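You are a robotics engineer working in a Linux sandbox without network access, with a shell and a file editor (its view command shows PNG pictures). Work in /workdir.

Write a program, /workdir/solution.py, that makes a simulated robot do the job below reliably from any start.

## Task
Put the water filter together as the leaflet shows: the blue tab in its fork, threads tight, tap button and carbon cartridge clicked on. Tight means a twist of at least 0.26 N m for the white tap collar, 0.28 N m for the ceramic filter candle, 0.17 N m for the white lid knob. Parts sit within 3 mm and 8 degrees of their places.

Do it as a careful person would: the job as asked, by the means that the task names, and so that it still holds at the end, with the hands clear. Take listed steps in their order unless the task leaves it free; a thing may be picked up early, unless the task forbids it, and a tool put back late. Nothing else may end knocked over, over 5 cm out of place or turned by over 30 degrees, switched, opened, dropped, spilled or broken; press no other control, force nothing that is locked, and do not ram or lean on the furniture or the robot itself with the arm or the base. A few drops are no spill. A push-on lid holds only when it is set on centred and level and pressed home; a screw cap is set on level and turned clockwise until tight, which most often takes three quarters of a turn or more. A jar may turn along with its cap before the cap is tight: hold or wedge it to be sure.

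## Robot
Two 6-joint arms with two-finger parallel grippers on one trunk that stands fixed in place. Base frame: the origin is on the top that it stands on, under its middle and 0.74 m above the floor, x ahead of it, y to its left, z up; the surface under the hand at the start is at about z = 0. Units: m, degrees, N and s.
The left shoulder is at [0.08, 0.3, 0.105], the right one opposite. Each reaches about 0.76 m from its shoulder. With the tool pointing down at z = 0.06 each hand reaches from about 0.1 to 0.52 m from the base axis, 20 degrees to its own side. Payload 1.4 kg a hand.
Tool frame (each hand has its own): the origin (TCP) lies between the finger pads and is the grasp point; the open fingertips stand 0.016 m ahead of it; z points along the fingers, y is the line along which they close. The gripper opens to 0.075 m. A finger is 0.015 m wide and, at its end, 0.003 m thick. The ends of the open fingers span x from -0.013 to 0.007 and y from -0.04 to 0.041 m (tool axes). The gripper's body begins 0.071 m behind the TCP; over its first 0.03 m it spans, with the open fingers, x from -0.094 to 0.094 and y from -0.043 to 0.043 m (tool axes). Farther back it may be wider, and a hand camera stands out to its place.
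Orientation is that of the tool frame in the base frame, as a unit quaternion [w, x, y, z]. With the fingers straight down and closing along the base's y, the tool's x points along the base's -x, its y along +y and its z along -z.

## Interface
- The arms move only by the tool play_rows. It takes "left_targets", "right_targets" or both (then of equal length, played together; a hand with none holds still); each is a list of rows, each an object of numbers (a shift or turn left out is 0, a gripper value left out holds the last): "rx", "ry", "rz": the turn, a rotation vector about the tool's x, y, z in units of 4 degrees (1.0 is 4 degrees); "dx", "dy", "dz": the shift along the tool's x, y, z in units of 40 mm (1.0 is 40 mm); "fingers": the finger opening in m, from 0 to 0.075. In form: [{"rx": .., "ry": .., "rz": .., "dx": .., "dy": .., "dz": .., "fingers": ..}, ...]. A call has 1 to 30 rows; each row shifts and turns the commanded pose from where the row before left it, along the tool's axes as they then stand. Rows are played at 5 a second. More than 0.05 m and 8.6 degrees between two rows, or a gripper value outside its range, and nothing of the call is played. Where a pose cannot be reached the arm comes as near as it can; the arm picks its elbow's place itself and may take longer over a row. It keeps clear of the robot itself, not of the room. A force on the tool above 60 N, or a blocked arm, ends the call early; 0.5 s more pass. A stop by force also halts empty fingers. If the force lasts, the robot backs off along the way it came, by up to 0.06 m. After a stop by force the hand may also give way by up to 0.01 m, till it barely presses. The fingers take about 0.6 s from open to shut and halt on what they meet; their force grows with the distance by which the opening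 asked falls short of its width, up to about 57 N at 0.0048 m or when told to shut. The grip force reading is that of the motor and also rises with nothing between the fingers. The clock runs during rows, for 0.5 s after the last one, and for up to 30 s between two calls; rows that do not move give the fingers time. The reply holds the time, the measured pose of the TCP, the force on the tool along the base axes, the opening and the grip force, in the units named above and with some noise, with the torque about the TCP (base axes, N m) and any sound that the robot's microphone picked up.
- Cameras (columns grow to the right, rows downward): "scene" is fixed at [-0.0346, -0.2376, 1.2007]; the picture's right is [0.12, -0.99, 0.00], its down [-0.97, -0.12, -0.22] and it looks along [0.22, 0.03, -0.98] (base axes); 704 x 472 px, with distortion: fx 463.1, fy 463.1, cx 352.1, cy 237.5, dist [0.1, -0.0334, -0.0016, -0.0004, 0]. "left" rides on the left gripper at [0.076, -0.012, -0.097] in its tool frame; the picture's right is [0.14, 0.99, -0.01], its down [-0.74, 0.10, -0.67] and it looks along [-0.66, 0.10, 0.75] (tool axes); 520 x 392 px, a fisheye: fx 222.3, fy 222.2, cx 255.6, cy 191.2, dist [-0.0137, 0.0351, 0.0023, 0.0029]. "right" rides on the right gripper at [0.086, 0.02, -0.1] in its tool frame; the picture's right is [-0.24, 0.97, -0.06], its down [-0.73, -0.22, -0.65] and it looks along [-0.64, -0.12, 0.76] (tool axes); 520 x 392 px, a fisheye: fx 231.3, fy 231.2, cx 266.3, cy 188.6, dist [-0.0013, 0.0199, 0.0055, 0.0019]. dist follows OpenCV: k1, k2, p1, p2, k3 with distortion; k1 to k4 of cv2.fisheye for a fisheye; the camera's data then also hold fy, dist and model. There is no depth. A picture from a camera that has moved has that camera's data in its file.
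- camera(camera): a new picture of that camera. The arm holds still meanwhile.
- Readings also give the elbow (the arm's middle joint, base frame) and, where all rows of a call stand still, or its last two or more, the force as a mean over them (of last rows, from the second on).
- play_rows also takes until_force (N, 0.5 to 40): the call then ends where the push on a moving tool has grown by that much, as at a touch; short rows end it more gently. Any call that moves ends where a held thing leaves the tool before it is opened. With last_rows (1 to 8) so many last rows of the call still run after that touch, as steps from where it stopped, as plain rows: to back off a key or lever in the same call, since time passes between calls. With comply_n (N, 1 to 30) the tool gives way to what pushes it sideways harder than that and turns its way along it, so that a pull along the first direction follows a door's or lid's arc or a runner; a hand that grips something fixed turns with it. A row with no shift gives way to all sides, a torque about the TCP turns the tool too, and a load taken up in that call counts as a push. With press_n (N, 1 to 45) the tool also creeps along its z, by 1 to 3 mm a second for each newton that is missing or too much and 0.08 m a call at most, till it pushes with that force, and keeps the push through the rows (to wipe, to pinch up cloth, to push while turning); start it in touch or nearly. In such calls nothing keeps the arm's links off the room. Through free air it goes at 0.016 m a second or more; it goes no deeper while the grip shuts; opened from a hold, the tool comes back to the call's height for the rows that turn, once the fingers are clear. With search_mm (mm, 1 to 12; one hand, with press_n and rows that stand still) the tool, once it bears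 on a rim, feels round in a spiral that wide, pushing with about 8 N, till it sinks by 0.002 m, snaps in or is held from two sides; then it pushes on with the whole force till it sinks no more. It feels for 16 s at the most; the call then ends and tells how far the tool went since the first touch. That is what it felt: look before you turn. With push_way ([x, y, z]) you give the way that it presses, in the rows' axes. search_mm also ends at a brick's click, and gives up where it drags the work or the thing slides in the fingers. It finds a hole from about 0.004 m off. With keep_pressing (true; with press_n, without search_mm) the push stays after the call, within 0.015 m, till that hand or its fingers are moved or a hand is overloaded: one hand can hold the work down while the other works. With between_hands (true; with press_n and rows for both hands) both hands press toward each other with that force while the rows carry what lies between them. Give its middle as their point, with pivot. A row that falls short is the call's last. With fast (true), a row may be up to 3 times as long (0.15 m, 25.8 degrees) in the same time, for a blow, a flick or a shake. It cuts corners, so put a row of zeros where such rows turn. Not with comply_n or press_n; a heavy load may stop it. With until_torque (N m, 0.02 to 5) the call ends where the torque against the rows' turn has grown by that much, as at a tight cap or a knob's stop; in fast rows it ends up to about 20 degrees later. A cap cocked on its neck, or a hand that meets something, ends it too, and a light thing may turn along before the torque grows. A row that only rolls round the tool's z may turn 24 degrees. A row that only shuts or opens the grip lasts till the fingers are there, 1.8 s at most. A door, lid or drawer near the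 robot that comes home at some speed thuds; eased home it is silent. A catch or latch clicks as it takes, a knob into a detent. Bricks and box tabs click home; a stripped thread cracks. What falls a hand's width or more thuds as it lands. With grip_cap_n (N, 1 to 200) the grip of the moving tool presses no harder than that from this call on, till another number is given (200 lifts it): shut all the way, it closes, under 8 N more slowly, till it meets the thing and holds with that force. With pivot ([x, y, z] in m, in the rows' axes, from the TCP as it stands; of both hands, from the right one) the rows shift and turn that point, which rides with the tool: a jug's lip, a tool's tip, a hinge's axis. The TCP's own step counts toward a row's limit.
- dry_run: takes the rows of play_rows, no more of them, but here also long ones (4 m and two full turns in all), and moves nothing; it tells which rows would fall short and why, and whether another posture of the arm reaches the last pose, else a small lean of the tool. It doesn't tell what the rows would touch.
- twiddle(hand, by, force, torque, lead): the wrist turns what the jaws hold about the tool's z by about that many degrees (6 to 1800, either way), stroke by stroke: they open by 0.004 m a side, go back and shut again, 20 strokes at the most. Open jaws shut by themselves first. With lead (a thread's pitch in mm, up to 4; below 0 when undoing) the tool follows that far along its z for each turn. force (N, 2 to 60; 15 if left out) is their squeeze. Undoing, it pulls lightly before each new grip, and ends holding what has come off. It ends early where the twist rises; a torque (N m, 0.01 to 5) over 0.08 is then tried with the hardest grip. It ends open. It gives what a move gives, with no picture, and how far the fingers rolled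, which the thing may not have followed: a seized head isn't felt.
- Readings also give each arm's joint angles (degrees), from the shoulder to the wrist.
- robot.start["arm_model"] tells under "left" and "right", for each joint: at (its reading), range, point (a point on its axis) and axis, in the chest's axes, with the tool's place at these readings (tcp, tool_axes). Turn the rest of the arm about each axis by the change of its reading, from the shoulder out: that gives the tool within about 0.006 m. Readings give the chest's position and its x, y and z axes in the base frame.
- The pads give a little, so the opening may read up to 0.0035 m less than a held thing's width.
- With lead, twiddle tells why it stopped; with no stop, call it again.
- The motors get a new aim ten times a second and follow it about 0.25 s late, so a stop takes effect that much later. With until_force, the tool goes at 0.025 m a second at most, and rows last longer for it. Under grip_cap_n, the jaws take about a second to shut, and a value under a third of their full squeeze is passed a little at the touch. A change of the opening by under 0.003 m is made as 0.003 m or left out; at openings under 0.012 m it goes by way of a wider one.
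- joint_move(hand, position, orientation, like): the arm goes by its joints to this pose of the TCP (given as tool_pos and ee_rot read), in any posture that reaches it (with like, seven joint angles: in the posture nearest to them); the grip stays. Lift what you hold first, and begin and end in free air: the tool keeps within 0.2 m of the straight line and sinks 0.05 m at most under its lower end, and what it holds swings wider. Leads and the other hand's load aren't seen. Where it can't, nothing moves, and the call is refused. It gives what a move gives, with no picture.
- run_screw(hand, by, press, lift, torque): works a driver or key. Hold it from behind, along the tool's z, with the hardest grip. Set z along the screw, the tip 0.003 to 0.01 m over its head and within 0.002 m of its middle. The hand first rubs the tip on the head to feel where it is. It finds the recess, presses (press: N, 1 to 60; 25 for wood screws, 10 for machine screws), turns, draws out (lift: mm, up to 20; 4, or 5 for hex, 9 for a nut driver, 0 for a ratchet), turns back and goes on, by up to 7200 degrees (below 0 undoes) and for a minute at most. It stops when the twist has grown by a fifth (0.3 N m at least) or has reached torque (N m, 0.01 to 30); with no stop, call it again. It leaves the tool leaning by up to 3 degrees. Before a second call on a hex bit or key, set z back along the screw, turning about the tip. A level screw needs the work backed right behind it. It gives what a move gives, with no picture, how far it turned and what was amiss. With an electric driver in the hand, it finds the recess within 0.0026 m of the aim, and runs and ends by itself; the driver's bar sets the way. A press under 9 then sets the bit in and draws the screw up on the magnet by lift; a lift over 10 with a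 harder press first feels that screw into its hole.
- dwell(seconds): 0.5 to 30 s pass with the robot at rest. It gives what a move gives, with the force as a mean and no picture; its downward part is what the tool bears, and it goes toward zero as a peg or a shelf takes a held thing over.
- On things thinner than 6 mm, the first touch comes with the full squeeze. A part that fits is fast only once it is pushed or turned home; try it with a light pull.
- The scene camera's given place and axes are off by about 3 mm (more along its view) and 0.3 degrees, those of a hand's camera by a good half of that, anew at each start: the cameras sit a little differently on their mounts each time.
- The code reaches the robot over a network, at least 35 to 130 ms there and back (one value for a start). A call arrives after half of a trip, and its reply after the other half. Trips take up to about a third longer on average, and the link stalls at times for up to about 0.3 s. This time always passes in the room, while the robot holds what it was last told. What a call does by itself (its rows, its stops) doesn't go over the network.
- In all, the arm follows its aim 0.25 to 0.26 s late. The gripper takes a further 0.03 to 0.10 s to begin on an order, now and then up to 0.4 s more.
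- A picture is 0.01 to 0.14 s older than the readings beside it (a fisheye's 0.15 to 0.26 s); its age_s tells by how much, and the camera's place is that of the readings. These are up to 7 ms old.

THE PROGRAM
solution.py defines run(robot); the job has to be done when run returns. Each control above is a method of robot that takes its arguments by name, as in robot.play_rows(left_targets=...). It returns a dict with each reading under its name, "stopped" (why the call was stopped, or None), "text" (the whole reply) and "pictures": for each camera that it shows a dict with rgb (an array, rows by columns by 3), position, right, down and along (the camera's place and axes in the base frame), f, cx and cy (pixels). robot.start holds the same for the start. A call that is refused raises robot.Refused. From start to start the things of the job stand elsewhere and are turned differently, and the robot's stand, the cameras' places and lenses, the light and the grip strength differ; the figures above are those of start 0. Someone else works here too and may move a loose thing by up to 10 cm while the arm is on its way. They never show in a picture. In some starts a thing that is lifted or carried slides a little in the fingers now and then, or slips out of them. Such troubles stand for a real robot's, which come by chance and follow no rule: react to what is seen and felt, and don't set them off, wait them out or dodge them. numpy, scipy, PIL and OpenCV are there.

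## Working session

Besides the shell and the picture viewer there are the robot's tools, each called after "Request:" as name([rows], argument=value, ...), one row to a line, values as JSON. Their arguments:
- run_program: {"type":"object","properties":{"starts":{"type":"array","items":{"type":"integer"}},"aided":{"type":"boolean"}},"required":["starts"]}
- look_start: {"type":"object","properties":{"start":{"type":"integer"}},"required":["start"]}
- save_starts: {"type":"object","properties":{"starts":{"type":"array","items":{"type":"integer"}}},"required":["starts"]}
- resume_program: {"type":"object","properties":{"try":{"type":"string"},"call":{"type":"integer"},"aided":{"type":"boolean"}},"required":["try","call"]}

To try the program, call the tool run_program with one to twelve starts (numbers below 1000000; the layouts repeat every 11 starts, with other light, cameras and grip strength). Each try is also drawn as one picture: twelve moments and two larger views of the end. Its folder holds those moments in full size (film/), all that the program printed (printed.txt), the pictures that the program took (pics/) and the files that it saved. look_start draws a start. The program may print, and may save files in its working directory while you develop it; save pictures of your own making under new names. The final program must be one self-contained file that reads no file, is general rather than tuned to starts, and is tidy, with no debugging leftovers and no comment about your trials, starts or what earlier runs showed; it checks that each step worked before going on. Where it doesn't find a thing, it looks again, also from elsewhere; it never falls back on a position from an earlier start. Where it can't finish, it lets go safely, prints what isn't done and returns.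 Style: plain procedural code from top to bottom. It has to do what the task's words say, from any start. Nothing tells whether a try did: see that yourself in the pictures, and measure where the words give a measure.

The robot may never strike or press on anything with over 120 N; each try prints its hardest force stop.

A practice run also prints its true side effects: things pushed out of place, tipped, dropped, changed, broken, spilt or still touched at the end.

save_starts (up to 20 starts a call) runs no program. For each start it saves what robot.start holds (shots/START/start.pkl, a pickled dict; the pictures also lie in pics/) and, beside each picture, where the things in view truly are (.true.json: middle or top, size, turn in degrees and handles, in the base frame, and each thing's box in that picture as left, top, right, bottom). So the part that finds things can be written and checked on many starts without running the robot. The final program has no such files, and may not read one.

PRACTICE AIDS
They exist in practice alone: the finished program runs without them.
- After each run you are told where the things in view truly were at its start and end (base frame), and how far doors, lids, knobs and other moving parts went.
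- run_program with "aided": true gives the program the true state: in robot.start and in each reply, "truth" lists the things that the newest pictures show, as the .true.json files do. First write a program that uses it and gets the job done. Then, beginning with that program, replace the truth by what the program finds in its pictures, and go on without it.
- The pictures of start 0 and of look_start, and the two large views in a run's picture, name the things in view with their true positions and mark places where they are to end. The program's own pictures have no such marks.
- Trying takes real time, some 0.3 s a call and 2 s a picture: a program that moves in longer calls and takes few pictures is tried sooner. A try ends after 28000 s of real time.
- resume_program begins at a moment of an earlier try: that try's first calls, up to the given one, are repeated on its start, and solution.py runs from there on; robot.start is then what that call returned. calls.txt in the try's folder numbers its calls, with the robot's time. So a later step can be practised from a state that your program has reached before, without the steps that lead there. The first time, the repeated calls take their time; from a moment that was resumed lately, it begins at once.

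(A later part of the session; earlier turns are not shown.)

```bash
cd /workdir && cat src/i_plan.py src/j_hands.py
```

```text
# ---------------------------------------------------------------- choosing an arm and a grasp

def part(seat, rim, rests, height, depth, width, tilts, squeeze, aside=0.0):
    """seat: its height in the filter; rim: the height that it has to clear on its way down; rests: how far above
    its seat it may stay before it is pushed or screwed home. The fingers pinch it at this height, depth beyond the
    tool's point, where it has this width, with this squeeze; tilts: the hand's least, best and greatest tilt."""
    return SimpleNamespace(seat=seat, rim=rim, rests=rests, height=height, depth=depth, width=width, squeeze=squeeze,
                           tilts=np.arange(tilts[0], tilts[2] + 1.0, 4), tilt=tilts[1], aside=aside)


PARTS = {
    "seal": part(71.5, 88.7, 14, 3.4, 13, 29.8, (0, 20, 40), 0),
    "spindle": part(53.2, 88.7, 0, 50, 8, 9.6, (0, 20, 52), 25),
    "collar": part(77.8, 113.4, 4.5, 11, 10, 31.6, (0, 20, 40), 40),
    "button": part(104, 113.4, 4, 8, 10, 26.8, (0, 20, 40), 40),
    "mineral": part(46.5, 51.3, 0, 36, 11, 24.8, (-8, 10, 32), 30),
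    "carbon": part(76.6, 85.8, 7, 18, 7, 53.6, (-8, 10, 32), 40),
    "deck": part(112.9, 127.5, 0, 33, 6, 16.8, (12, 30, 60), 57),
    "washer": part(132.2, 150.6, 0, 3.4, 13, 33.6, (8, 25, 44), 14),
    "candle": part(138, 150.6, 6, 55, 4, 37.4, (58, 64, 86), 40),
    "candle's top": part(138, 231, 0, 90, 8, 28.4, (20, 45, 68), 57),
    "sleeve": part(131.3, 231, 0, 55, 6, 45.8, (32, 45, 68), 8),
    "tank": part(125.2, 231, 0, 107, 7, 2.1, (36, 55, 72), 57, 82.3),
    "lid": part(234.7, 241.6, 0, 29, 10, 23, (24, 40, 60), 57),
    "knob": part(269.8, 281.2, 8, 21, 8, 34.6, (28, 45, 60), 40),
}
TURNS = np.arange(-180.0, 180.0, 10.0)
ROLLS = np.array([0.0, -12, 12, -24, 24])  # the turns of a grasp round a candle that lies
HOVER = 36.0  # the hand looks at a thing from this far above its grasp


def grasp_of(kind, pose, turn, tilt, way=0):
    """The tool pose for this grasp; a stack of them for an array of turns.
    way: how the hand is turned against a candle that lies; 180 takes the other side of the tank's wall."""
    spec, lying = PARTS[kind], lean(pose) > 45
    pinch = pose @ shift(z=spec.height) @ spin("x", 0 if spec.aside else way) @ spin("z", turn)
    pinch = pinch @ shift(y=-spec.aside if way else spec.aside) @ grow(1 / size_of(pose))
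    hand = pinch @ spin("y", -tilt) @ DOWN @ shift(-0.35 * spec.depth * np.clip(tilt / 15, -1, 1), 0, -spec.depth)
    hand[..., :3, 3] -= lying * np.abs(turn)[..., None] / 3.2 * hand[..., :3, 2]
    return hand


def open_width(kind, way=0):
    return min(PARTS[kind].width * cell.size + (30 if way % 180 else 16), 75.0)


def merits(arm, tools, lifts, opening, around):
    """How good each tool pose is, reached from so far above; -inf where it does not do."""
    joints = np.array([joints_for(arm, shift(z=lift) @ tools) for lift in lifts])
    margin = joint_margin(joints).min(0)
    able, gap = margin > 2, np.full(margin.shape, ROOM)
    for level in joints:
        if able.any():
            gap[able] = np.minimum(gap[able], clearance(arm, level[able], opening, around))
            able &= gap > 1.5
    merit = np.minimum(gap, 12) + 0.6 * np.minimum(margin, 14) - 0.025 * norm(joints[0, ..., 4:] - (90, 0))
    return np.where(able, merit, -np.inf)


def stroke_merits(merit):
    """For each turn (last axis), how good the clockwise stroke that begins there is, and how far it can go."""
    following = np.minimum.accumulate([np.roll(merit, k, -1) for k in range(13)])
    worth = np.moveaxis(np.minimum(following, 3 * following - 26), 0, -1)[..., 3:] + 1.2 * np.arange(3, 13) - 12
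    return worth.max(-1), 10.0 * (worth.argmax(-1) + 3)


def grasps(thing, pose, lifts, tilts, ways, turns):
    """The merits of the grasps of the thing at this pose, by arm, way, tilt and turn."""
    around, found = obstacles(thing), []
    for way in ways:
        tools = np.array([grasp_of(thing.kind, pose, turns, tilt, way) for tilt in tilts])
        found.append([merits(arm, tools, lifts, open_width(thing.kind, way), around) - 5 * bool(way % 180) for arm in cell.arms])
    return np.swapaxes(found, 0, 1) - 0.15 * np.abs(turns) * (lean(pose) > 45)


def planner(thing, known, seated):
    """A function that gives the best plan to carry the thing with one grasp between the known pose and another.
    With seated, the known pose is the thing's seat and ends the way; else it is where the way begins."""
    spec = PARTS[thing.kind]
    tilts = spec.tilts if seated else np.arange(46.0, 127, 6) if thing.lying else np.arange(-32.0, 65, 4)
    ways = (0, 180) if spec.aside else (0, 180, 24, -24, 156, 204) if thing.lying and not seated else (0,)
    pick_turns, put_turns = ROLLS if thing.lying else TURNS, ROLLS[:1] if thing.lying and not seated else TURNS
    top = (spec.rim - spec.seat) * cell.size + 14
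    at_known = grasps(thing, known, *(((3, top / 2, top), tilts, ways, put_turns) if seated else
                                      ((0, HOVER), tilts, ways, pick_turns)))
    at_known, strokes = stroke_merits(at_known) if seated and thing.kind in TWISTS else (at_known, None)
    able = at_known > -np.inf
    some = np.ix_((0, 1), able.any((0, 2, 3)), able.any((0, 1, 3)))
    ways, tilts, at_known = np.array(ways)[some[1].ravel()], tilts[some[2].ravel()], at_known[some]

    def plan(pose):
        at_pose = grasps(thing, pose, (0, HOVER), tilts, ways, pick_turns if seated else put_turns)
        picks, puts = (at_pose, at_known) if seated else (at_known, at_pose)
        pick, put = picks[..., :, None], puts[..., None, :]
        merit = np.minimum(pick, put) + 0.2 * pick + 0.5 * put - 0.12 * np.abs(tilts - spec.tilt)[:, None, None]
        if thing.kind == "deck":
            merit = np.where(np.eye(len(TURNS), dtype=bool), merit, -np.inf)
        arm, way, tilt, i, j = np.unravel_index(merit.argmax(), merit.shape)
        if merit.max() > -np.inf:
            return SimpleNamespace(arm=cell.arms[arm], way=ways[way], tilt=tilts[tilt], pick=pick_turns[i], put=put_turns[j],
                                   stroke=strokes is not None and strokes[some][arm, way, tilt, j], merit=merit.max())

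    return plan if able.any() else lambda pose: None


def free_places(thing):
    """Poses on the bare table where the thing could be set down between the arms, the likeliest first."""
    radius = (50 if thing.lying else 100 if thing.kind == "deck" else thing.shape[0]["high"][0]) * cell.size
    bare = cv2.distanceTransform(np.uint8(cell.bare), cv2.DIST_L2, 5)[::10, ::10] * PITCH
    places = MAP[::10, ::10] + cell.errors[TABLE] * UP
    others = [it for it in cell.things if it is not thing]
    gaps = [norm(places[..., :2] - footprint(it)[0]) - footprint(it)[1] - 30 * (it.lying or it is cell.base) for it in others]
    room = np.min([bare] + gaps + [distances(STAND, places + 20 * UP, 200.0)], 0) - radius
    reach = np.max([norm(places - arm.foot[:3, 3]) for arm in cell.arms], 0)
    merit = np.where((room > 14) & (places[..., 0] > 120), np.minimum(room, 60) - 0.3 * reach, -np.inf)
    while merit.max() > -np.inf:
        place = places[np.unravel_index(merit.argmax(), merit.shape)]
        merit[norm(places - place) < 55] = -np.inf
        for turn in range(0, 360, 45) if thing.lying or thing.kind == "deck" else (0,):
            yield shift(*place) @ spin("z", turn) @ grow(cell.size) @ (LYING if thing.lying else np.eye(4))


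def stopovers(thing, to_seat):
    """Ways to the seat by a place where the thing is set down: each its merit, the thing, the first plan and that place."""
    from_here, best = planner(thing, thing.pose, False), -np.inf
    for count, pose in enumerate(free_places(thing)):
        first = from_here(pose)
        second = first and to_seat(pose)
        if second:
            merit = 0.6 * min(first.merit, second.merit) + 0.2 * (first.merit + second.merit) - 8
            best = max(best, merit)
            yield merit, thing, first, pose
        if count > 200 or best + count / 6 > 20:
            break


def next_carry(kind, goal):
    """The best next move of a part of this kind toward the goal: the thing, the plan and the stopover if it needs one."""
    loose = [(thing, planner(thing, goal, True)) for thing in cell.things if thing.kind == kind]
    ways = [(plan.merit, thing, plan, None) for thing, to_seat in loose if (plan := to_seat(thing.pose))]
    if not any(way[0] > 15 for way in ways):
        ways += [way for thing, to_seat in loose if thing.stopovers < 2 for way in stopovers(thing, to_seat)]
    if not ways:
        raise Trouble(f"no hand can bring the {kind} to its place")
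    return max(ways, key=lambda way: way[0])[1:]


def best_hand(tools, tilts, lifts, opening, strokes):
    """The best arm, tilt and turn for work at the tool poses tools(turn, tilt), and how far it can turn from there."""
    found, around = [], obstacles(cell.base) + placed(cell.built, cell.base.pose)
    for arm in cell.arms:
        near = norm(true_tool(arm)[:3, 3] - tools(0, tilts[0])[:3, 3]) < 120
        merit = merits(arm, np.array([tools(TURNS, tilt) for tilt in tilts]), lifts, opening, around)
        merit, stroke = stroke_merits(merit) if strokes else (merit, np.zeros(merit.shape))
        merit += 5 * near - 0.1 * np.abs(np.array(tilts) - 20)[:, None]
        i, j = np.unravel_index(merit.argmax(), merit.shape)
        found.append((merit[i, j], arm, tilts[i], TURNS[j], stroke[i, j]))
    best = max(found, key=lambda each: each[0])
    if best[0] == -np.inf:
        raise Trouble("no hand gets there")
    return best[1:]


def seat_of(kind, stud=0):
    """Where a part belongs, in the base's axes."""
    if kind in ("seal", "spindle", "collar", "button"):
        return shift(0, TAP_Y, PARTS[kind].seat)
    if kind in ("washer", "candle", "sleeve"):
        return shift(*cell.studs[stud], PARTS[kind].seat)
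    return shift(z=PARTS[kind].seat)


# ---------------------------------------------------------------- picking up and setting down

STIFFNESS = np.radians([350, 350, 350, 15, 15, 12]) * 1000  # of the joints, in N mm a degree


def push_way(arm, way=-UP):
    """This direction of the room in the axes of the arm's rows."""
    here, there = links(arm, joints_for(arm, np.array([shift(*way * step) @ true_tool(arm) for step in (0, 10)])))[3]
    step = (inv(here) @ there)[:3, 3]
    return (step / norm(step)).tolist()


def press(arm, force, rows):
    """Goes down till the hand pushes with this light force. Gives how far it sank."""
    before = true_tool(arm)[2, 3]
    play(arm, [row()] * rows, press_n=force, push_way=push_way(arm))
    return before - true_tool(arm)[2, 3]


def strain(arm, joints, point, force):
    """By how much the soft joints give at these readings, when the hand pushes on the point with this force."""
    held = apply(inv(true_tool(arm, joints)), point)
    return np.degrees(force @ slopes_of(lambda q: apply(true_tool(arm, q), held), joints)) / STIFFNESS


def bear(arm, point, force, turns, way=-UP, **options):
    """Pushes squarely on the point while the hand swings round it through these turns; the push stays on.
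    The joints are sent on by as much as they give. Tells whether a torque ended the swing."""
    joints = joints_for(arm, shift(*point) @ spin("z", np.array(turns, float)) @ shift(*-point) @ true_tool(arm))
    strained = np.clip([q + strain(arm, q, point, force * way / norm(way)) for q in joints], LOW, HIGH)
    stopped = play(arm, rows_through(arm, strained), press_n=force - 2.5, push_way=push_way(arm, way), **options)
    arm.strain = 0.0 if stopped else strained[-1] - joints[-1]
    return stopped


def lower(arm, goal, force=4):
    """Lets the hand down gently to the goal's height, or till it rests. Gives how far above the goal it ends."""
    for _ in range(6):
        left = true_tool(arm)[2, 3] - goal[2, 3]
        rows = int(np.clip(left / 2 + 3, 4, 30))
        sunk = press(arm, force, rows)
        if left - sunk < 0.5 or sunk < 0.2 * rows:
            break
    return true_tool(arm)[2, 3] - goal[2, 3]


def grip(arm, kind, squeeze, askew=False):
    """Shuts the fingers on a part; with no squeeze, only a little beyond its width."""
    width = PARTS[kind].width * cell.size
    if squeeze:
        set_fingers(arm, 0, 3, grip_cap_n=squeeze)
    else:
        set_fingers(arm, width - 1.0, 3, grip_cap_n=200)
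    if not width - 6 < arm.opening < width + (22 if askew else 4):
        raise Trouble(f"the fingers missed the {kind}")


def go_above(thing, plan):
    """Takes the hand above its grasp, by eye. Tells whether the thing lies as the plan took it to."""
    arm, planned = plan.arm, thing.pose

    def above(height):
        return shift(z=height) @ grasp_of(thing.kind, thing.pose, plan.pick, plan.tilt, plan.way)

    park(other(arm))
    travel(arm, above(HOVER), open_width(thing.kind, plan.way))
    watch(thing, 8)
    for _ in range(4):
        if not locate(snap(arm), thing):
            cell.mistaken.append(thing)
            raise Lost(f"the {thing.kind} is not where it was seen")
        off = offset_of(inv(planned) @ thing.pose)
        if norm(off[:3]) > (16 if plan.merit > 20 else 6) or norm(off[3:]) > 8:
            return False
        if norm(true_tool(arm)[:2, 3] - above(0)[:2, 3]) < 4:
            break
        move(arm, above(HOVER * 0.8))
    return True


def take(thing, plan):
    """Goes down on the thing from above it, grips it and lifts it."""
    arm, spec = plan.arm, PARTS[thing.kind]
    grasp = grasp_of(thing.kind, thing.pose, plan.pick, plan.tilt, plan.way)
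    thin = spec.height < 5
    move(arm, shift(z=4 * thin) @ grasp, 8.0)
    settle(arm, shift(z=4 * thin) @ grasp, 0.8)
    off = offset_of(inv(true_tool(arm)) @ shift(z=4 * thin) @ grasp)
    if thin:
        lower(arm, grasp, 3)
    thing.hold = nudge(off * (1, 0, 1 - thin, 0, 1, 0)) @ inv(grasp) @ thing.pose @ spin("z", plan.pick)
    thing.grasped = thing.hold = thing.hold @ spin("z", -plan.pick * (thing.kind == "deck"))
    grip(arm, thing.kind, spec.squeeze, plan.way % 180)
    arm.load = thing
    rise(arm, HOVER)


def let_go(arm, height=HOVER):
    set_fingers(arm, arm.opening + 13, 3)
    arm.load = None
    rise(arm, height)


def set_down(arm, pose, turn):
    """Sets the load down on the table at this pose, with the hand at this turn round it."""
    thing = arm.load
    for _ in range(2):
        goal = pose @ spin("z", turn * (thing.kind != "deck")) @ inv(thing.hold)
        travel(arm, shift(z=25) @ goal)
        before = thing.hold
        check_hold(snap(arm))
        if norm(offset_of(inv(before) @ thing.hold)) < 4:
            break
    lower(arm, shift(z=-5) @ goal)
    thing.pose, thing.stopovers = pose, thing.stopovers + 1
    let_go(arm)
    watch(thing, 12 if thing.lying else 3)
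    locate(snap(arm), thing)


def fetch(kind, goal):
    """Picks up a part of this kind so that it can be put at the goal, by way of a stopover if need be."""
    for _ in range(8):
        if not any(thing.kind == kind for thing in cell.things):
            raise Lost(f"no {kind} is to be seen")
        thing, plan, stopover = next_carry(kind, goal)
        if stopover is None and not plan.arm.calibrated:
            calibrate(plan.arm)
        if go_above(thing, plan):
            take(thing, plan)
            if stopover is None:
                return plan
            set_down(plan.arm, stopover, plan.put)
    raise Trouble(f"the {kind} cannot be picked up")
```

```bash
cd /workdir && cat src/k_build.py src/z_run.py dev/hooks.py dev/mk.sh dev/lg.sh dev/lib.py dev/scn.py; cat exp/e26.py
```

```text
# ---------------------------------------------------------------- building the filter

TWISTS = {"collar": (0.26, 7, 12), "candle": (0.28, 7, 24), "knob": (0.17, 7, 18)}  # tight twist; pushes: running, tightening
WIDE = ("deck", "tank", "lid")
PUSHES = {"seal": (4.6, 23.2, (12, 20)), "button": (18, 6, (20, 28, 35, 42, 47.5)), "carbon": (29.6, 6, (20, 28, 35, 42, 47.5))}


def seated(arm, seat):
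    """The tool's pose with its load in the seat."""
    return cell.base.pose @ seat @ inv(arm.load.hold)


def off_seat(arm, seat):
    """Looks how the load stands off the seat: a shift and a turn in the seat's axes."""
    if not check_hold(see_base(arm)):
        raise Trouble(f"the {arm.load.kind} does not show in the fingers")
    return offset_of(inv(cell.base.pose @ seat) @ true_tool(arm) @ arm.load.hold)


def align(arm, seat, height):
    """Brings the load to this height above the seat, by eye. A small part in a leaning hand slides ahead
    when it lands, so it is brought in a little short."""
    bottom = (true_tool(arm) @ arm.load.hold)[:3, 3]
    giving = true_tool(arm, arm.joints - strain(arm, arm.joints, bottom, -5 * UP)) @ arm.load.hold
    slide = (inv(cell.base.pose @ seat)[:3, :3] @ (giving[:3, 3] - bottom))[:2]
    seat = seat @ shift(*-0.3 * slide * max(1 - 6 / norm(slide), 0) * (arm.load.kind in TWISTS))
    for count, gain in enumerate((1, 1, 0.6, 0.5)):
        off = off_seat(arm, seat)
        if count and norm(off[:2]) < 0.7 and norm(off[3:]) < 1 and (arm.load.kind != "deck" or abs(off[5]) < 0.3):
            break
        hop(arm, shift(z=height + 3 * (count == 0)) @ seated(arm, seat @ shift(*off[:2] * (1 - gain))))


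def goes_in(offs):
    """For offsets from a seat (x, y, turn): the chances that the part's rim, and that the deck's tab, go in."""
    return expit(5 - 4.5 * norm(offs[..., :2])), expit(5 - 4.5 * np.abs(offs[..., 1] + 1.7 * offs[..., 2]))


def felt_side(arm, seat, free_force, free_torque):
    """Toward which side a wide load is off, by where it bears on the rim: a vector in the seat's axes."""
    lever = (true_tool(arm) - true_tool(arm) @ arm.load.hold)[:3, 3]
    force = arm.force - free_force
    bears = np.cross(UP, 1000 * (arm.torque - free_torque) + np.cross(lever, force)) / max(force[2], 2)
    side = (inv(cell.base.pose @ seat)[:3, :3] @ bears)[:2] / max(norm(bears), 60)
    return side * (-1 if arm.load.kind == "tank" else 1)


def peck(arm, seat):
    """Sets the load down again and again, each time where it is likeliest to go in, till it does."""
    kind, spec = arm.load.kind, PARTS[arm.load.kind]
    counts = np.array([1, 1, kind == "deck"])
    rng = np.random.default_rng(0)
    errors = rng.standard_t(4, (2000, 3)) * (1.0, 1.0, 0.5) * counts  # that the eye may make
    belief = np.ones(len(errors))
    for _ in range(16):
        before, free = arm.joints, (arm.force, arm.torque)
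        if lower(arm, seated(arm, seat)) < spec.rests * cell.size + 2.5:
            return
        side = felt_side(arm, seat, *free) * (kind in WIDE)
        rests = off_seat(arm, seat)[[0, 1, 5]] * counts
        place = cell.base.pose @ seat
        landed = offset_of(inv(place) @ true_tool(arm, before) @ arm.load.hold)[[0, 1, 5]] * counts
        offs = np.linspace(landed, rests, 7)[1:, None] + errors
        rim, tab = goes_in(offs)
        belief *= 1.15 - (rim * tab ** counts[2]).max(0)
        belief *= np.exp(2 * ((1 - rim[-1]) * (offs[-1, :, :2] @ side) / norm(offs[-1, :, :2]) + counts[2] * rim[-1] * side[0]))
        aims = -rng.choice(errors, 300, p=belief / belief.sum())
        rim, tab = goes_in(aims[:, None] + errors)
        x, y, turn = aims[((rim * tab ** counts[2]) @ belief).argmax()] - (0.7 * landed + 0.3 * rests)
        hop(arm, place @ shift(x, y, 7) @ spin("z", turn) @ inv(place) @ true_tool(arm))
    raise Trouble(f"the {kind} does not go into its place")


def put_in(arm, seat):
    """Lowers the load into its place, as far as it goes with a light push."""
    spec = PARTS[arm.load.kind]
    height = (spec.rim - spec.seat) * cell.size + 4
    travel(arm, shift(z=height + 9) @ seated(arm, seat))
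    if arm.load.kind == "tank":  # it passes the candles with room to spare, and the deck shows only from lower down
        settle(arm, shift(z=height + 9) @ seated(arm, seat), 2)
        height = 10
        if press(arm, 4, 30) < 65:
            raise Lost("the tank does not pass the candles")
    align(arm, seat, height)
    if spec.squeeze:
        peck(arm, seat)
    else:
        move(arm, shift(z=spec.rests * cell.size) @ seated(arm, seat), 3.0)


def push_home(kind, seat):
    """Pushes the part down with the fingertips, harder and harder; one that clicks on, till it clicks. Gives the arm."""
    top, opening, forces = PUSHES[kind]

    def tips(turn, tilt, height=0):
        return (cell.base.pose @ seat @ shift(z=top + height) @ grow(1 / cell.size) @ spin("z", turn)
                @ spin("y", -tilt) @ DOWN @ shift(-5.5, 0, -16))

    start = PARTS[kind].rests + 8
    arm, tilt, turn, _ = best_hand(tips, (8, 14, 20, 28, 36, 44), (0, start + 10), opening, False)
    park(other(arm))
    travel(arm, tips(turn, tilt, start + 10))
    see_base(arm)
    set_fingers(arm, opening * cell.size, 3, grip_cap_n=200)
    settle(arm, tips(turn, tilt, start), 0.4)
    inward = -apply(cell.base.pose, seat[:3, 3] * (1, 1, 0)) + cell.base.pose[:3, 3]
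    lower(arm, tips(turn, tilt), 6)
    for force in forces:
        bear(arm, apply(true_tool(arm), (5.5, 0, 16)), force, [0] * 5, inward / 650 - UP)
        if clicked():
            break
    rise(arm, HOVER)
    set_fingers(arm, 45, 2)
    return arm


def clicked():
    return "snap" in cell.heard or "click" in cell.heard


def twist(arm, kind, seat, degrees):
    """Turns the part in the fingers clockwise, by this much at most. Tells whether it is tight now.
    For the last bit the hand bears down hard, so that nothing turns along."""
    tight, push, hard_push = TWISTS[kind]
    start = true_tool(arm)
    centre = np.r_[apply(cell.base.pose, seat[:3, 3])[:2], apply(start, (0, 0, 8))[2]]
    bear(arm, centre, push, [0])
    if not bear(arm, centre, push, np.linspace(0, -degrees, int(degrees / 7.5) + 2)[1:], until_torque=0.55 * tight):
        return False
    for count in range(20):
        felt = (arm.torque + np.cross(true_tool(arm)[:3, 3] - centre, arm.force) / 1000)[2]
        wanting = 1.4 * tight + 0.05 - felt
        if count and wanting < 0:
            return True
        if -offset_of(true_tool(arm) @ inv(start))[5] > degrees - 4 or count > 3 and felt < 0.6 * tight:
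            break
        bear(arm, centre, hard_push, [-np.clip(1 + 10 * wanting, 1.5, 3.5) * (count > 0)] * 3)
    return False


def screw(kind, seat):
    """Screws the part down, stroke by stroke, till it is tight. Gives the arm."""
    name = "candle's top" if kind == "candle" else kind
    width = PARTS[name].width * cell.size

    def grasp(turn, tilt, height=3):
        return grasp_of(name, cell.base.pose @ seat @ shift(z=height), turn, tilt)

    arm, tilt, turn, stroke = best_hand(grasp, PARTS[name].tilts, (0, 20), width + 14, True)
    park(other(arm))
    travel(arm, grasp(turn, tilt, 30), width + 14)
    for _ in range(int(2400 / stroke)):
        loosen(BASE, (1, 1, 1))
        see_base(arm)
        rows = rows_through(arm, joints_for(arm, line(true_tool(arm), grasp(turn, tilt), 8.0)))
        play(arm, rows + [row(), row(fingers=width - 8)], grip_cap_n=200)
        if not width - 5 < arm.opening < width + 4:
            raise Trouble(f"the fingers missed the {kind}")
        if twist(arm, kind, seat, stroke):
            let_go(arm)
            return arm
        rows, arm.strain = easing(arm) + [row(fingers=width + 14)], 0.0
        back = offset_of(grasp(turn, tilt) @ inv(true_tool(arm)))[5]
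        turns = np.linspace(turn - back, turn, int(abs(back) / 14) + 2)[1:]
        play(arm, rows + rows_through(arm, joints_for(arm, grasp(turns, tilt, 4)), pace=1.8), fast=True)
    rise(arm, HOVER)
    raise Trouble(f"the {kind} does not get tight")


def seat_check(arm, kind, seat):
    """How far the part sits off its seat, as a shift and a turn; None if it does not show there."""
    loosen(BASE, (1.5, 1.5, 1))
    view = snap(arm)
    locate(view, cell.base)
    spread = [1.0, 1.0, 3, 1.5, 1.5, 3 if kind == "deck" else 0.01] if kind in WIDE else [0.7, 0.7, 4, 3, 3, 0.01]
    screen = screen_for(view, cell.base) + placed(cell.built, cell.base.pose)
    found = fit(view, SHAPES[kind], cell.base.pose @ seat, spread, screen)
    return offset_of(inv(cell.base.pose @ seat) @ found.pose) if found.score > LEAST else None


def show_on_filter(loose=()):
    """Gives the filter the shape of what is built, and of a part that rests on it still loose."""
    cell.base.shape, cell.base.face = cell.built + list(loose), cell.built[cell.covered:] + list(loose)


def add_to_filter(kind, seat, off):
    """From now on the part belongs to the filter's shape. What comes on a wide part goes by where that part lies."""
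    if kind in WIDE:
        play_in_seat = shift(*off[:2]) @ spin("z", off[5])
        cell.base.pose, cell.built = cell.base.pose @ play_in_seat, placed(cell.built, inv(play_in_seat))
    cell.covered = len(cell.built) if kind in ("deck", "lid") else cell.covered
    cell.built = cell.built + placed(SHAPES[kind], seat)
    cell.fitted.append(kind)
    show_on_filter()


def place(kind, seat):
    """Brings a part to its seat and lets go of it. Gives the arm, and whether the part is fast already."""
    plan = fetch(kind, cell.base.pose @ seat)
    arm, thing, cell.heard = plan.arm, plan.arm.load, ""
    loosen(BASE, (0.4, 0.4, 0.15))
    put_in(arm, seat @ spin("z", plan.put * (kind != "deck")))
    fast = twist(arm, kind, seat, plan.stroke) if kind in TWISTS else kind not in PUSHES or clicked()
    cell.things.remove(thing)
    show_on_filter(placed(SHAPES[kind], seat @ shift(z=0 if fast else PARTS[kind].rests / 2)))
    let_go(arm)
    return arm, fast


def fasten(kind, seat, arm, fast):
    """Pushes or screws the part home unless it is fast, and checks that it sits in its place."""
    if not fast:
        arm = screw(kind, seat) if kind in TWISTS else push_home(kind, seat)
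    show_on_filter(placed(SHAPES[kind], seat) * (kind in TWISTS))
    off = seat_check(arm, kind, seat)
    if off is None or abs(off[2]) > 2.5:
        raise Trouble(f"the {kind} is not in its place")
    add_to_filter(kind, seat, off)


# ---------------------------------------------------------------- the job

ATTEMPTS = 6
STEPS = [(kind, stud) for kind in PARTS if kind in MARKS for stud in range(MARKS[kind][0])]


def begin(robot):
    set_up(robot)
    first = overview(prepare(robot.start["pictures"]["scene"]))
    cell.clutter = [box((-100, 900), (-1200, 1200), (-10, 130)), box((600, 900), (-1200, 1200), (0, 400))]
    for arm in cell.arms:
        rise(arm, 50)
    survey(MARKS, [first])
    cell.studs = sorted(STUDS, key=lambda stud: -sum(norm(apply(cell.base.pose, (*stud, 0)) - arm.foot[:3, 3]) for arm in cell.arms))


def put_aside(arm):
    """Sets the load down on the bare table."""
    thing = arm.load
    turns = np.zeros(1) if thing.lying or thing.kind == "deck" else TURNS
    for pose in free_places(thing):
        merit = merits(arm, pose @ spin("z", turns) @ inv(thing.hold), (0, HOVER), arm.opening + 13, obstacles())
        if merit.max() > 8:
            return set_down(arm, pose, turns[merit.argmax()])
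    raise Trouble(f"there is no room to set the {thing.kind} down")


def recover(kind):
    """After a mishap: lifts the hands clear, finds all things anew and sets down what a hand still holds."""
    for arm in cell.arms:
        if arm.load and not check_hold(snap(arm)) and arm.opening < PARTS[arm.load.kind].width * cell.size - 5:
            arm.load = None
        if not arm.load:
            set_fingers(arm, arm.opening + 13, 3)
        rise(arm, 60)
    survey([kind])
    for arm in cell.arms:
        if arm.load:
            put_aside(arm)


def do_step(kind, stud):
    """Fits one part, with some more tries if anything goes wrong."""
    seat, hand = seat_of(kind, stud), None
    for attempt in range(ATTEMPTS):
        try:
            if attempt:
                recover(kind)
                hand = hand if missing(kind) else None
            hand = hand or place(kind, seat)
            return fasten(kind, seat, *hand)
        except Trouble as trouble:
            print(f"{kind}: {trouble}")
    raise Trouble(f"the {kind} could not be fitted")


def run(robot):
    try:
        begin(robot)
        for kind, stud in STEPS:
            do_step(kind, stud)
        print("The filter is put together.")
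    except Trouble as trouble:
        print(f"Stopped: {trouble}. Not done:", ", ".join(kind for kind, _ in STEPS[len(cell.fitted):]))
    for arm in cell.arms:
        park(arm)


# ================================================================ DEV HOOKS
import pickle,json,sys,time
np.set_printoptions(precision=1,suppress=True,linewidth=200)
NAMES={'filter base':'base','red tap seal':'seal','tap spindle':'spindle','mineral stone cartridge':'mineral','candle deck':'deck','black rubber washer':'washer','blue mesh sleeve':'sleeve','clear upper tank':'tank','blue filter lid':'lid','white tap collar':'collar','blue tap button':'button','black carbon cartridge':'carbon','ceramic filter candle':'candle','white lid knob':'knob'}
DEV=SimpleNamespace(crops=[],tags=[],n=0,truth=[],fits=[],spent={},calls=0,t0=time.time())
def P(*a):
    print(f"[{DEV.calls}|{cell.reply.get('time_s',0):.0f}]",*[round(x,2) if isinstance(x,(float,np.floating)) else x for x in a])
def dev_crop(v,items,size=300,margin=12):
    px=[project(v,Q,e[0],e[1])[0] for Q,e in items if len(e[0])] or [np.zeros((1,2))];al=np.concatenate(px);al=al[sample(v.valid,al[None])[0]>0]
    if len(al)<3: al=np.array([[0,0],v.valid.shape[::-1]])
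    c=(al.max(0)+al.min(0))/2;r=(al.max(0)-al.min(0)).max()/2+margin;z=size/2/r
    M=np.array([[-z,0,z*c[0]+size/2],[0,-z,z*c[1]+size/2]]) if v.model=='fisheye' else np.array([[z,0,-z*c[0]+size/2],[0,z,-z*c[1]+size/2]])
    im=cv2.warpAffine(np.clip(v.rgb*190,0,255).astype(np.uint8),M,(size,size),flags=cv2.INTER_CUBIC)
    for p in px:
        for u in p@M[:,:2].T+M[:,2]: cv2.circle(im,tuple(np.round(np.clip(u,-999,999)*8).astype(int).tolist()),6,(255,0,0),-1,cv2.LINE_AA,3)
    return im
_fit=fit
def fit(view,shape,pose,spread,screen):
    f=_fit(view,shape,pose,spread,screen)
    if view.model=='fisheye':
        who=sys._getframe(1).f_code.co_name
        im=dev_crop(view,[(f.pose,visible_edges(view,shape,f.pose,screen))])
        cv2.putText(im,f"{len(DEV.crops)} c{DEV.calls} {who[:8]} {f.score:.2f} v{norm(f.values):.1f}",(2,12),0,0.42,(255,255,0),1)
        DEV.crops.append(im)
        DEV.fits.append(dict(call=DEV.calls,pic=DEV.n,cam=view.pose.copy(),shape=shape,pose=pose,spread=spread,screen=screen,found=f,who=sys._getframe(2).f_code.co_name if who=='best_fit' else who,truth=DEV.truth))
    return f
def dev_save():
    for k in range(0,len(DEV.crops),20):
        ims=DEV.crops[k:k+20];W=np.zeros((300*((len(ims)+4)//5),1500,3),np.uint8)
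        for i,im in enumerate(ims): W[i//5*300:i//5*300+300,i%5*300:i%5*300+300]=im
        cv2.imwrite(f'fits{k//20:02d}.jpg',W[:,:,::-1],[cv2.IMWRITE_JPEG_QUALITY,88])
class Spy:
    def __init__(s,r): s.r=r;s.start=r.start;s.Refused=r.Refused;DEV.truth=r.start.get('truth',[])
    def __getattr__(s,k):
        def call(**kw):
            DEV.calls+=1;t=time.time();t1=cell.reply['time_s'] if hasattr(cell,'reply') else 0;out=getattr(s.r,k)(**kw)
            key=k+('+press' if 'press_n' in kw else '')+('+load' if any(a.load for a in cell.arms) and k!='camera' else '');e=DEV.spent.setdefault(key,[0,0,0]);e[0]+=1;e[1]+=time.time()-t;e[2]+=out.get('time_s',t1)-t1
            if out.get('truth'): DEV.truth=out['truth']
            DEV.n+=k=='camera'
            odd=[l for l in out['text'].split('\n') if l.strip() and not l.startswith(('time_s','left_','right_','left joints','right joints','chest '))]
            odd+=[f'{q}={out[q]}' for q in out if q not in('stopped','text','truth','pictures') and not q.startswith(('time_s','left','right','chest '))]
            if k!='camera' and (odd or out['stopped']): P('  >>',(' | '.join(odd) or out['stopped']).replace("; the commanded pose now lies on the row's line, as far along as the tool got",'')[:330])
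            return out
        return call
def truth(kind):
    return [(np.array(t['centre'])*1000,t['tilt'],t['yaw'],t['foot_top_z']) for t in DEV.truth if NAMES.get(t['name'])==kind]
def the(kind): return [t for t in cell.things if t.kind==kind][0]
def keep(name='state.pkl',**more):
    pickle.dump({k:v for k,v in vars(cell).items() if k not in('robot','reply')}|{'dev':dict(calls=DEV.calls,truth=DEV.truth,**more)},open(f'{name}','wb'));P('KEPT',name)
def restore(robot,path):
    vars(cell).update(pickle.load(open('/workdir/runs/'+path,'rb')));cell.robot=robot;note(robot.start);DEV.calls=cell.dev['calls'];DEV.truth=DEV.truth or cell.dev['truth'];return cell.dev
def brief(x):
    if isinstance(x,SimpleNamespace):
        if hasattr(x,'merit'): return f'plan({x.arm.name} w{x.way} t{x.tilt:.0f} {x.pick:.0f}>{x.put:.0f} s{x.stroke} m{x.merit:.0f})'
        if hasattr(x,'score'): return f'fit({x.score:.2f} v{norm(x.values):.1f})'
        if hasattr(x,'kind'): return f'{x.kind}{x.pose[:3,3].round()}'
        return getattr(x,'name','view')
    if isinstance(x,np.ndarray): return str((x[:3,3] if x.shape==(4,4) else x).round(1)) if x.size<17 else 'arr'
    if isinstance(x,(float,np.floating)): return f'{x:.1f}'
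    if isinstance(x,(tuple,list)): return '('+' '.join(map(brief,x))+')'
    return 'fn' if callable(x) else str(x)[:30]
def trace(name,extra=None):
    f=globals()[name]
    def g(*a,**k):
        out=f(*a,**k);P(name,*[brief(x) for x in a],*[f'{q}={brief(v)}' for q,v in k.items()],'->',brief(out),*([extra(*a)] if extra else []));return out
    globals()[name]=g
def arm_state(arm,*a): return f'F{arm.force} T{np.round(arm.torque,2).tolist()} o{arm.opening:.1f} z{true_tool(arm)[2,3]:.1f}'
def base_truth():
    t=truth('base')
    if not t: return ''
    return f'base est {cell.base.pose[:3,3]} {bearing(cell.base.pose[:3,0]):.1f} size {cell.size:.3f} true {t[0][0]} tilt {t[0][1]} yaw {t[0][2]} {t[0][3]}'
for _n,_e in (('next_carry',None),('go_above',None),('lower',arm_state),('grip',arm_state),('best_hand',None),('seat_check',None),('set_down',None),('calibrate',lambda a:base_truth()),
              ('check_hold',lambda v:f'slid {offset_of(inv(v.arm.load.grasped)@v.arm.load.hold)}'),
              ('survey',lambda *a:f'missing {[k for k in MARKS if missing(k)]}')): trace(_n,_e)
_run=globals().get('run')
def run(robot):
    import traceback
    real=sys.stdout;sys.stdout=open('log.txt','w',buffering=1)
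    try: experiment(Spy(robot))
    except Exception as e:
        traceback.print_exc(file=sys.stdout);print(repr(e)[:100],file=real)
    finally:
        pickle.dump(DEV.fits,open('fits.pkl','wb'))
        dev_save();print('real',round(time.time()-DEV.t0),'cpu',round(time.process_time()),{k:[round(x) for x in e] for k,e in DEV.spent.items()})
def steps(first,last):
    for i in range(first,last):
        P('=== STEP',i,STEPS[i]);do_step(*STEPS[i]);P(base_truth(),truth(STEPS[i][0]));keep(f's{i+1}.pkl')
_place=place
def place(kind,seat):
    out=_place(kind,seat)
    if not out[1]: keep(f'p{len(cell.fitted)}.pkl',arm=out[0].name)
    return out
trace('off_seat');trace('felt_side')
_see_base=see_base
def see_base(arm):
    v=_see_base(arm);fr=sys._getframe(1)
    if fr.f_code.co_name=='screw':
        kind,seat=fr.f_locals['kind'],fr.f_locals['seat']
        f=_fit(v,SHAPES[kind],cell.base.pose@seat,[0.7,0.7,4,3,3,0.01],screen_for(v,cell.base)+placed(cell.built,cell.base.pose))
        P('  part',round(f.score,2),offset_of(inv(cell.base.pose@seat)@f.pose)[:5],'base',cell.base.pose[:3,3],round(bearing(cell.base.pose[:3,0]),1),[(t[0].tolist(),t[2]) for t in truth('deck')+[x for x in truth(kind) if x[0][2]>70]])
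    return v
_bear=bear
def bear(arm,point,force,turns,*a,**k):
    t=true_tool(arm);out=_bear(arm,point,force,turns,*a,**k)
    P('  bear',force,round(turns[-1],1),'moved',apply(true_tool(arm)@inv(t),point)-point,offset_of(true_tool(arm)@inv(t))[3:],arm_state(arm),np.round(arm.strain,0) if force>10 else '')
    return out
import os
START=int(os.getcwd().split('start')[-1]) if 'start' in os.getcwd() else -1
for _k,_s in SHAPES.items():
    for _i,_b in enumerate(_s): _b['id']=(_k,_i)
_peck=peck
def peck(arm,seat):
    _peck(arm,seat)
    P('IN by readings',offset_of(inv(cell.base.pose@seat)@true_tool(arm)@arm.load.hold))
    if DEV.more: off_seat(arm,seat)
DEV.more=True
#!/bin/bash
cd /workdir && cat src/*.py dev/hooks.py "$1" > solution.py && python3 -m py_compile solution.py && echo built
#!/bin/bash
# compact log
grep -v -e check_hold -e KEPT -e '^  File' -e '^    ' /workdir/runs/$1/log.txt | sed -e 's/  */ /g' -e 's/\[ /[/g' -e 's/off_seat \([lr]\)[a-z]* \[[^]]*\] ->/off/' -e 's/lower [a-z]* \[[^]]*\]/lower/' -e 's/felt_side.*->/side/' -e 's/array//g' | cut -c1-${2:-170}
import sys,glob,pickle,json,time,os
for f in sorted(glob.glob('/workdir/src/[a-y]_*.py')): exec(compile(open(f).read(),f,'exec'))
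np.set_printoptions(precision=2,suppress=True,linewidth=170)
sys.path.insert(0,'/workdir/dev')
from sheet import sheet,bright
def crop(v,items,size=380,margin=10,whole=False):
    px=[project(v,P,e[0],e[1])[0] for P,e in items];al=np.concatenate(px);al=al[sample(v.valid,al[None])[0]>0] if len(al) else al
    if len(al)<3 or whole: al=np.array([[0,0],v.valid.shape[::-1]])
    c=(al.max(0)+al.min(0))/2;r=(al.max(0)-al.min(0)).max()/2+margin;z=size/2/r
    M=np.array([[-z,0,z*c[0]+size/2],[0,-z,z*c[1]+size/2]]) if v.model=='fisheye' else np.array([[z,0,-z*c[0]+size/2],[0,z,-z*c[1]+size/2]])
    im=cv2.warpAffine(np.clip(v.rgb*190,0,255).astype(np.uint8),M,(size,size),flags=cv2.INTER_CUBIC)
    for p,col in zip(px,[(255,0,0),(0,255,0),(255,255,0),(0,255,255)]*9):
        for u in p@M[:,:2].T+M[:,2]: cv2.circle(im,tuple(np.round(u*8).astype(int).tolist()),8,col,-1,cv2.LINE_AA,3)
    return im
exec(open('/workdir/dev/lib.py').read())
NAMES={'filter base':'base','red tap seal':'seal','tap spindle':'spindle','mineral stone cartridge':'mineral','candle deck':'deck','black rubber washer':'washer','blue mesh sleeve':'sleeve','clear upper tank':'tank','blue filter lid':'lid','white tap collar':'collar','blue tap button':'button','black carbon cartridge':'carbon','ceramic filter candle':'candle','white lid knob':'knob'}
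def truths(T):
    b=[t for t in T if t['name']=='filter base'][0];s=b['size'][1]/0.226;z0=b['foot_top_z'][0]*1000
    return s,[(NAMES[t['name']],shift(t['centre'][0]*1000,t['centre'][1]*1000,z0)@spin('z',t['yaw'])@grow(s)@{'base':shift(-8,26),'deck':shift(-12,0)}.get(NAMES[t['name']],np.eye(4))) for t in T if t['name'] in NAMES]
def load(n):
    S=pickle.load(open(f'/workdir/runs/022_start{n}/survey.pkl','rb'));set_up(SimpleNamespace(start=S['start']));return S
def experiment(robot):
    begin(robot)
    if START in (3,5): return steps(0,6)
    steps(6,8);steps(10,11);steps(13,14)
ATTEMPTS=2
```

View /workdir/start0/pics/000_scene.png

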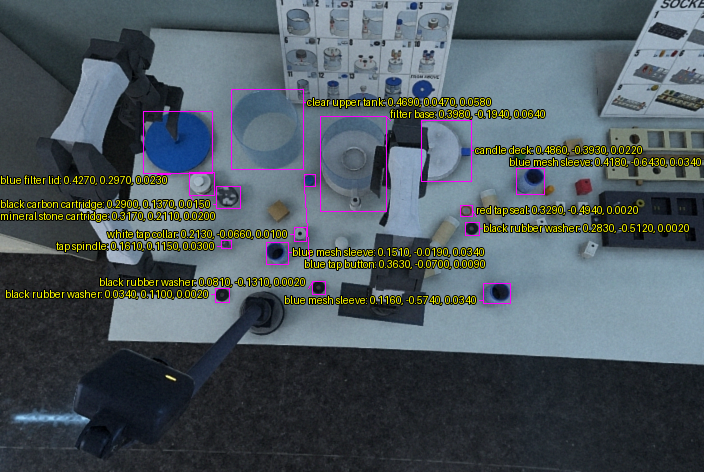

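```bash
cd /workdir && dev/lg.sh 035_start5 200 | head -50; ls runs | tail -30; ls /tmp/*.py /tmp/cell*.pkl; cat runs/035_start5/calls.txt | head -40 | cut -c1-150
```

```text
[5|10] survey {'lid': (1, 0.4, 0.45, [(86.8, (view) -> None missing []
[5|10] === STEP 0 ('seal', 0)
[5|10] next_carry seal [275.4 255.4 62.1] -> (seal[484. -208. 0.] plan(right w0 t40 10>170 sFalse m23) None)
[16|56] calibrate right -> None base est [380.9 239.2 -1.2] -97.4 size 0.872 true [354. 237. 49.] tilt 0 yaw -97.0 [-0.008, 0.106]
[20|62] go_above seal[482. -212. -5.] plan(right w0 t40 10>170 sFalse m23) -> True
[25|68] lower 3 -> 0.4 F[-3.4 -0.2 7.3] T[-0.17, 0.05, -0.07] o42.0 z11.3
[26|70] grip right seal 0 0 -> None F[-4.5 -1.1 7.1] T[-0.02, -0.03, 0.0] o25.3 z11.2
[29|76] off [-7.7 -6. 22.4 -0. 19.1 0.1]
[31|79] off [1.3 6. 33.3 0.5 -1.7 -0.2]
[33|81] off [-4.9 -0. 31.9 1.1 -4.5 0.3]
[35|84] off [-3.2 -0.3 32.3 1.7 -4.3 -0.1]
[39|91] best_hand fn (8 14 20 28 36 44) (0 32) 23.2 False -> (right 44 170.0 0.0)
[47|103] lower 6 -> 10.2 F[-1.3 -3.5 7.6] T[-0.03, 0.06, 0.03] o20.0 z87.4
[48|104] bear 12 0 moved [0.3 -1.9 -2.5] [-1.1 0.6 -0.2] F[-1.8 -3.4 12.1] T[0.06, 0.1, 0.0] o20.0 z85.1 [-0. 1. 1. 6. 2. -0.]
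[49|106] bear 20 0 moved [0.1 -2.3 -3.3] [-0.5 0.1 -0.3] F[-2.3 -1.9 19. ] T[0.15, 0.19, 0.03] o20.0 z81.8 [-0. 2. 1. 10. 3. -1.]
[52|109] seat_check right seal [0. -124.1 71.5] -> None
seal: the seal is not in its place
[60|126] survey (seal) -> None missing ['washer', 'mineral']
[60|126] next_carry seal [276. 256.5 57.8] -> (seal[483. -173. -5.] plan(right w0 t40 20>170 sFalse m23) None)
[65|145] go_above seal[479. -174. -5.] plan(right w0 t40 20>170 sFalse m23) -> True
[68|149] lower 3 -> 0.2 F[-3.5 -1.6 6.2] T[0.14, 0.03, 0.04] o42.0 z11.2
[69|151] grip right seal 0 0 -> None F[-1.6 -0.6 3.8] T[-0.05, 0.07, 0.0] o25.0 z11.2
seal: the seal does not show in the fingers
Traceback (most recent call last):
<run_path>.Trouble: the seal could not be fitted
real 171 cpu 44 {'play_rows': [38, 65, 119], 'camera': [18, 16, 0], 'play_rows+press': [6, 10, 12], 'play_rows+load': [10, 16, 25]}
022_start5
022_start6
022_start7
022_start8
022_start9
023_start6
024_start6
025_start6
026_start6
027_start7
028_start7
029_start1
029_start2
029_start4
029_start7
030_start1
030_start4
031_start1
032_start1
033_start1
033_start2
033_start4
033_start7
034_start1
034_start2
034_start6
035_start2
035_start3
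035_start4
035_start5
/tmp/a.py
/tmp/an.py
/tmp/an2.py
/tmp/b.py
/tmp/c.py
/tmp/cell0.pkl
/tmp/cell1.pkl
/tmp/cell10.pkl
/tmp/cell2.pkl
/tmp/cell3.pkl
/tmp/cell4.pkl
/tmp/cell5.pkl
/tmp/cell6.pkl
/tmp/cell7.pkl
/tmp/cell8.pkl
/tmp/cell9.pkl
/tmp/cs.py
/tmp/h.py
/tmp/k.py
/tmp/sc.py
/tmp/sc2.py
/tmp/t.py
/tmp/t1.py
/tmp/t2.py
/tmp/t3.py
/tmp/t4.py
/tmp/t5.py
/tmp/t6.py
/tmp/t7.py
/tmp/t8.py
1 1.4 s play_rows
2 2.2 s play_rows
3 6.3 s play_rows
4 10.4 s play_rows
5 10.5 s camera
6 39.0 s play_rows
7 45.0 s play_rows
8 45.2 s camera
9 47.4 s play_rows
10 47.6 s camera
11 50.8 s play_rows
12 51.1 s camera
13 54.0 s play_rows
14 54.1 s camera
15 56.1 s play_rows
16 56.3 s camera
17 60.3 s play_rows
18 60.4 s camera
19 61.7 s play_rows
20 61.8 s camera
21 63.7 s play_rows
22 64.7 s play_rows
23 65.8 s play_rows
24 66.9 s play_rows
25 68.3 s play_rows
26 69.8 s play_rows
27 71.1 s play_rows
28 75.7 s play_rows
29 75.9 s camera
30 78.8 s play_rows
31 78.9 s camera
32 81.3 s play_rows
33 81.5 s camera
34 83.9 s play_rows
35 84.1 s camera
36 86.5 s play_rows
37 88.0 s play_rows
38 89.4 s play_rows
39 90.7 s play_rows
40 92.0 s play_rows
```

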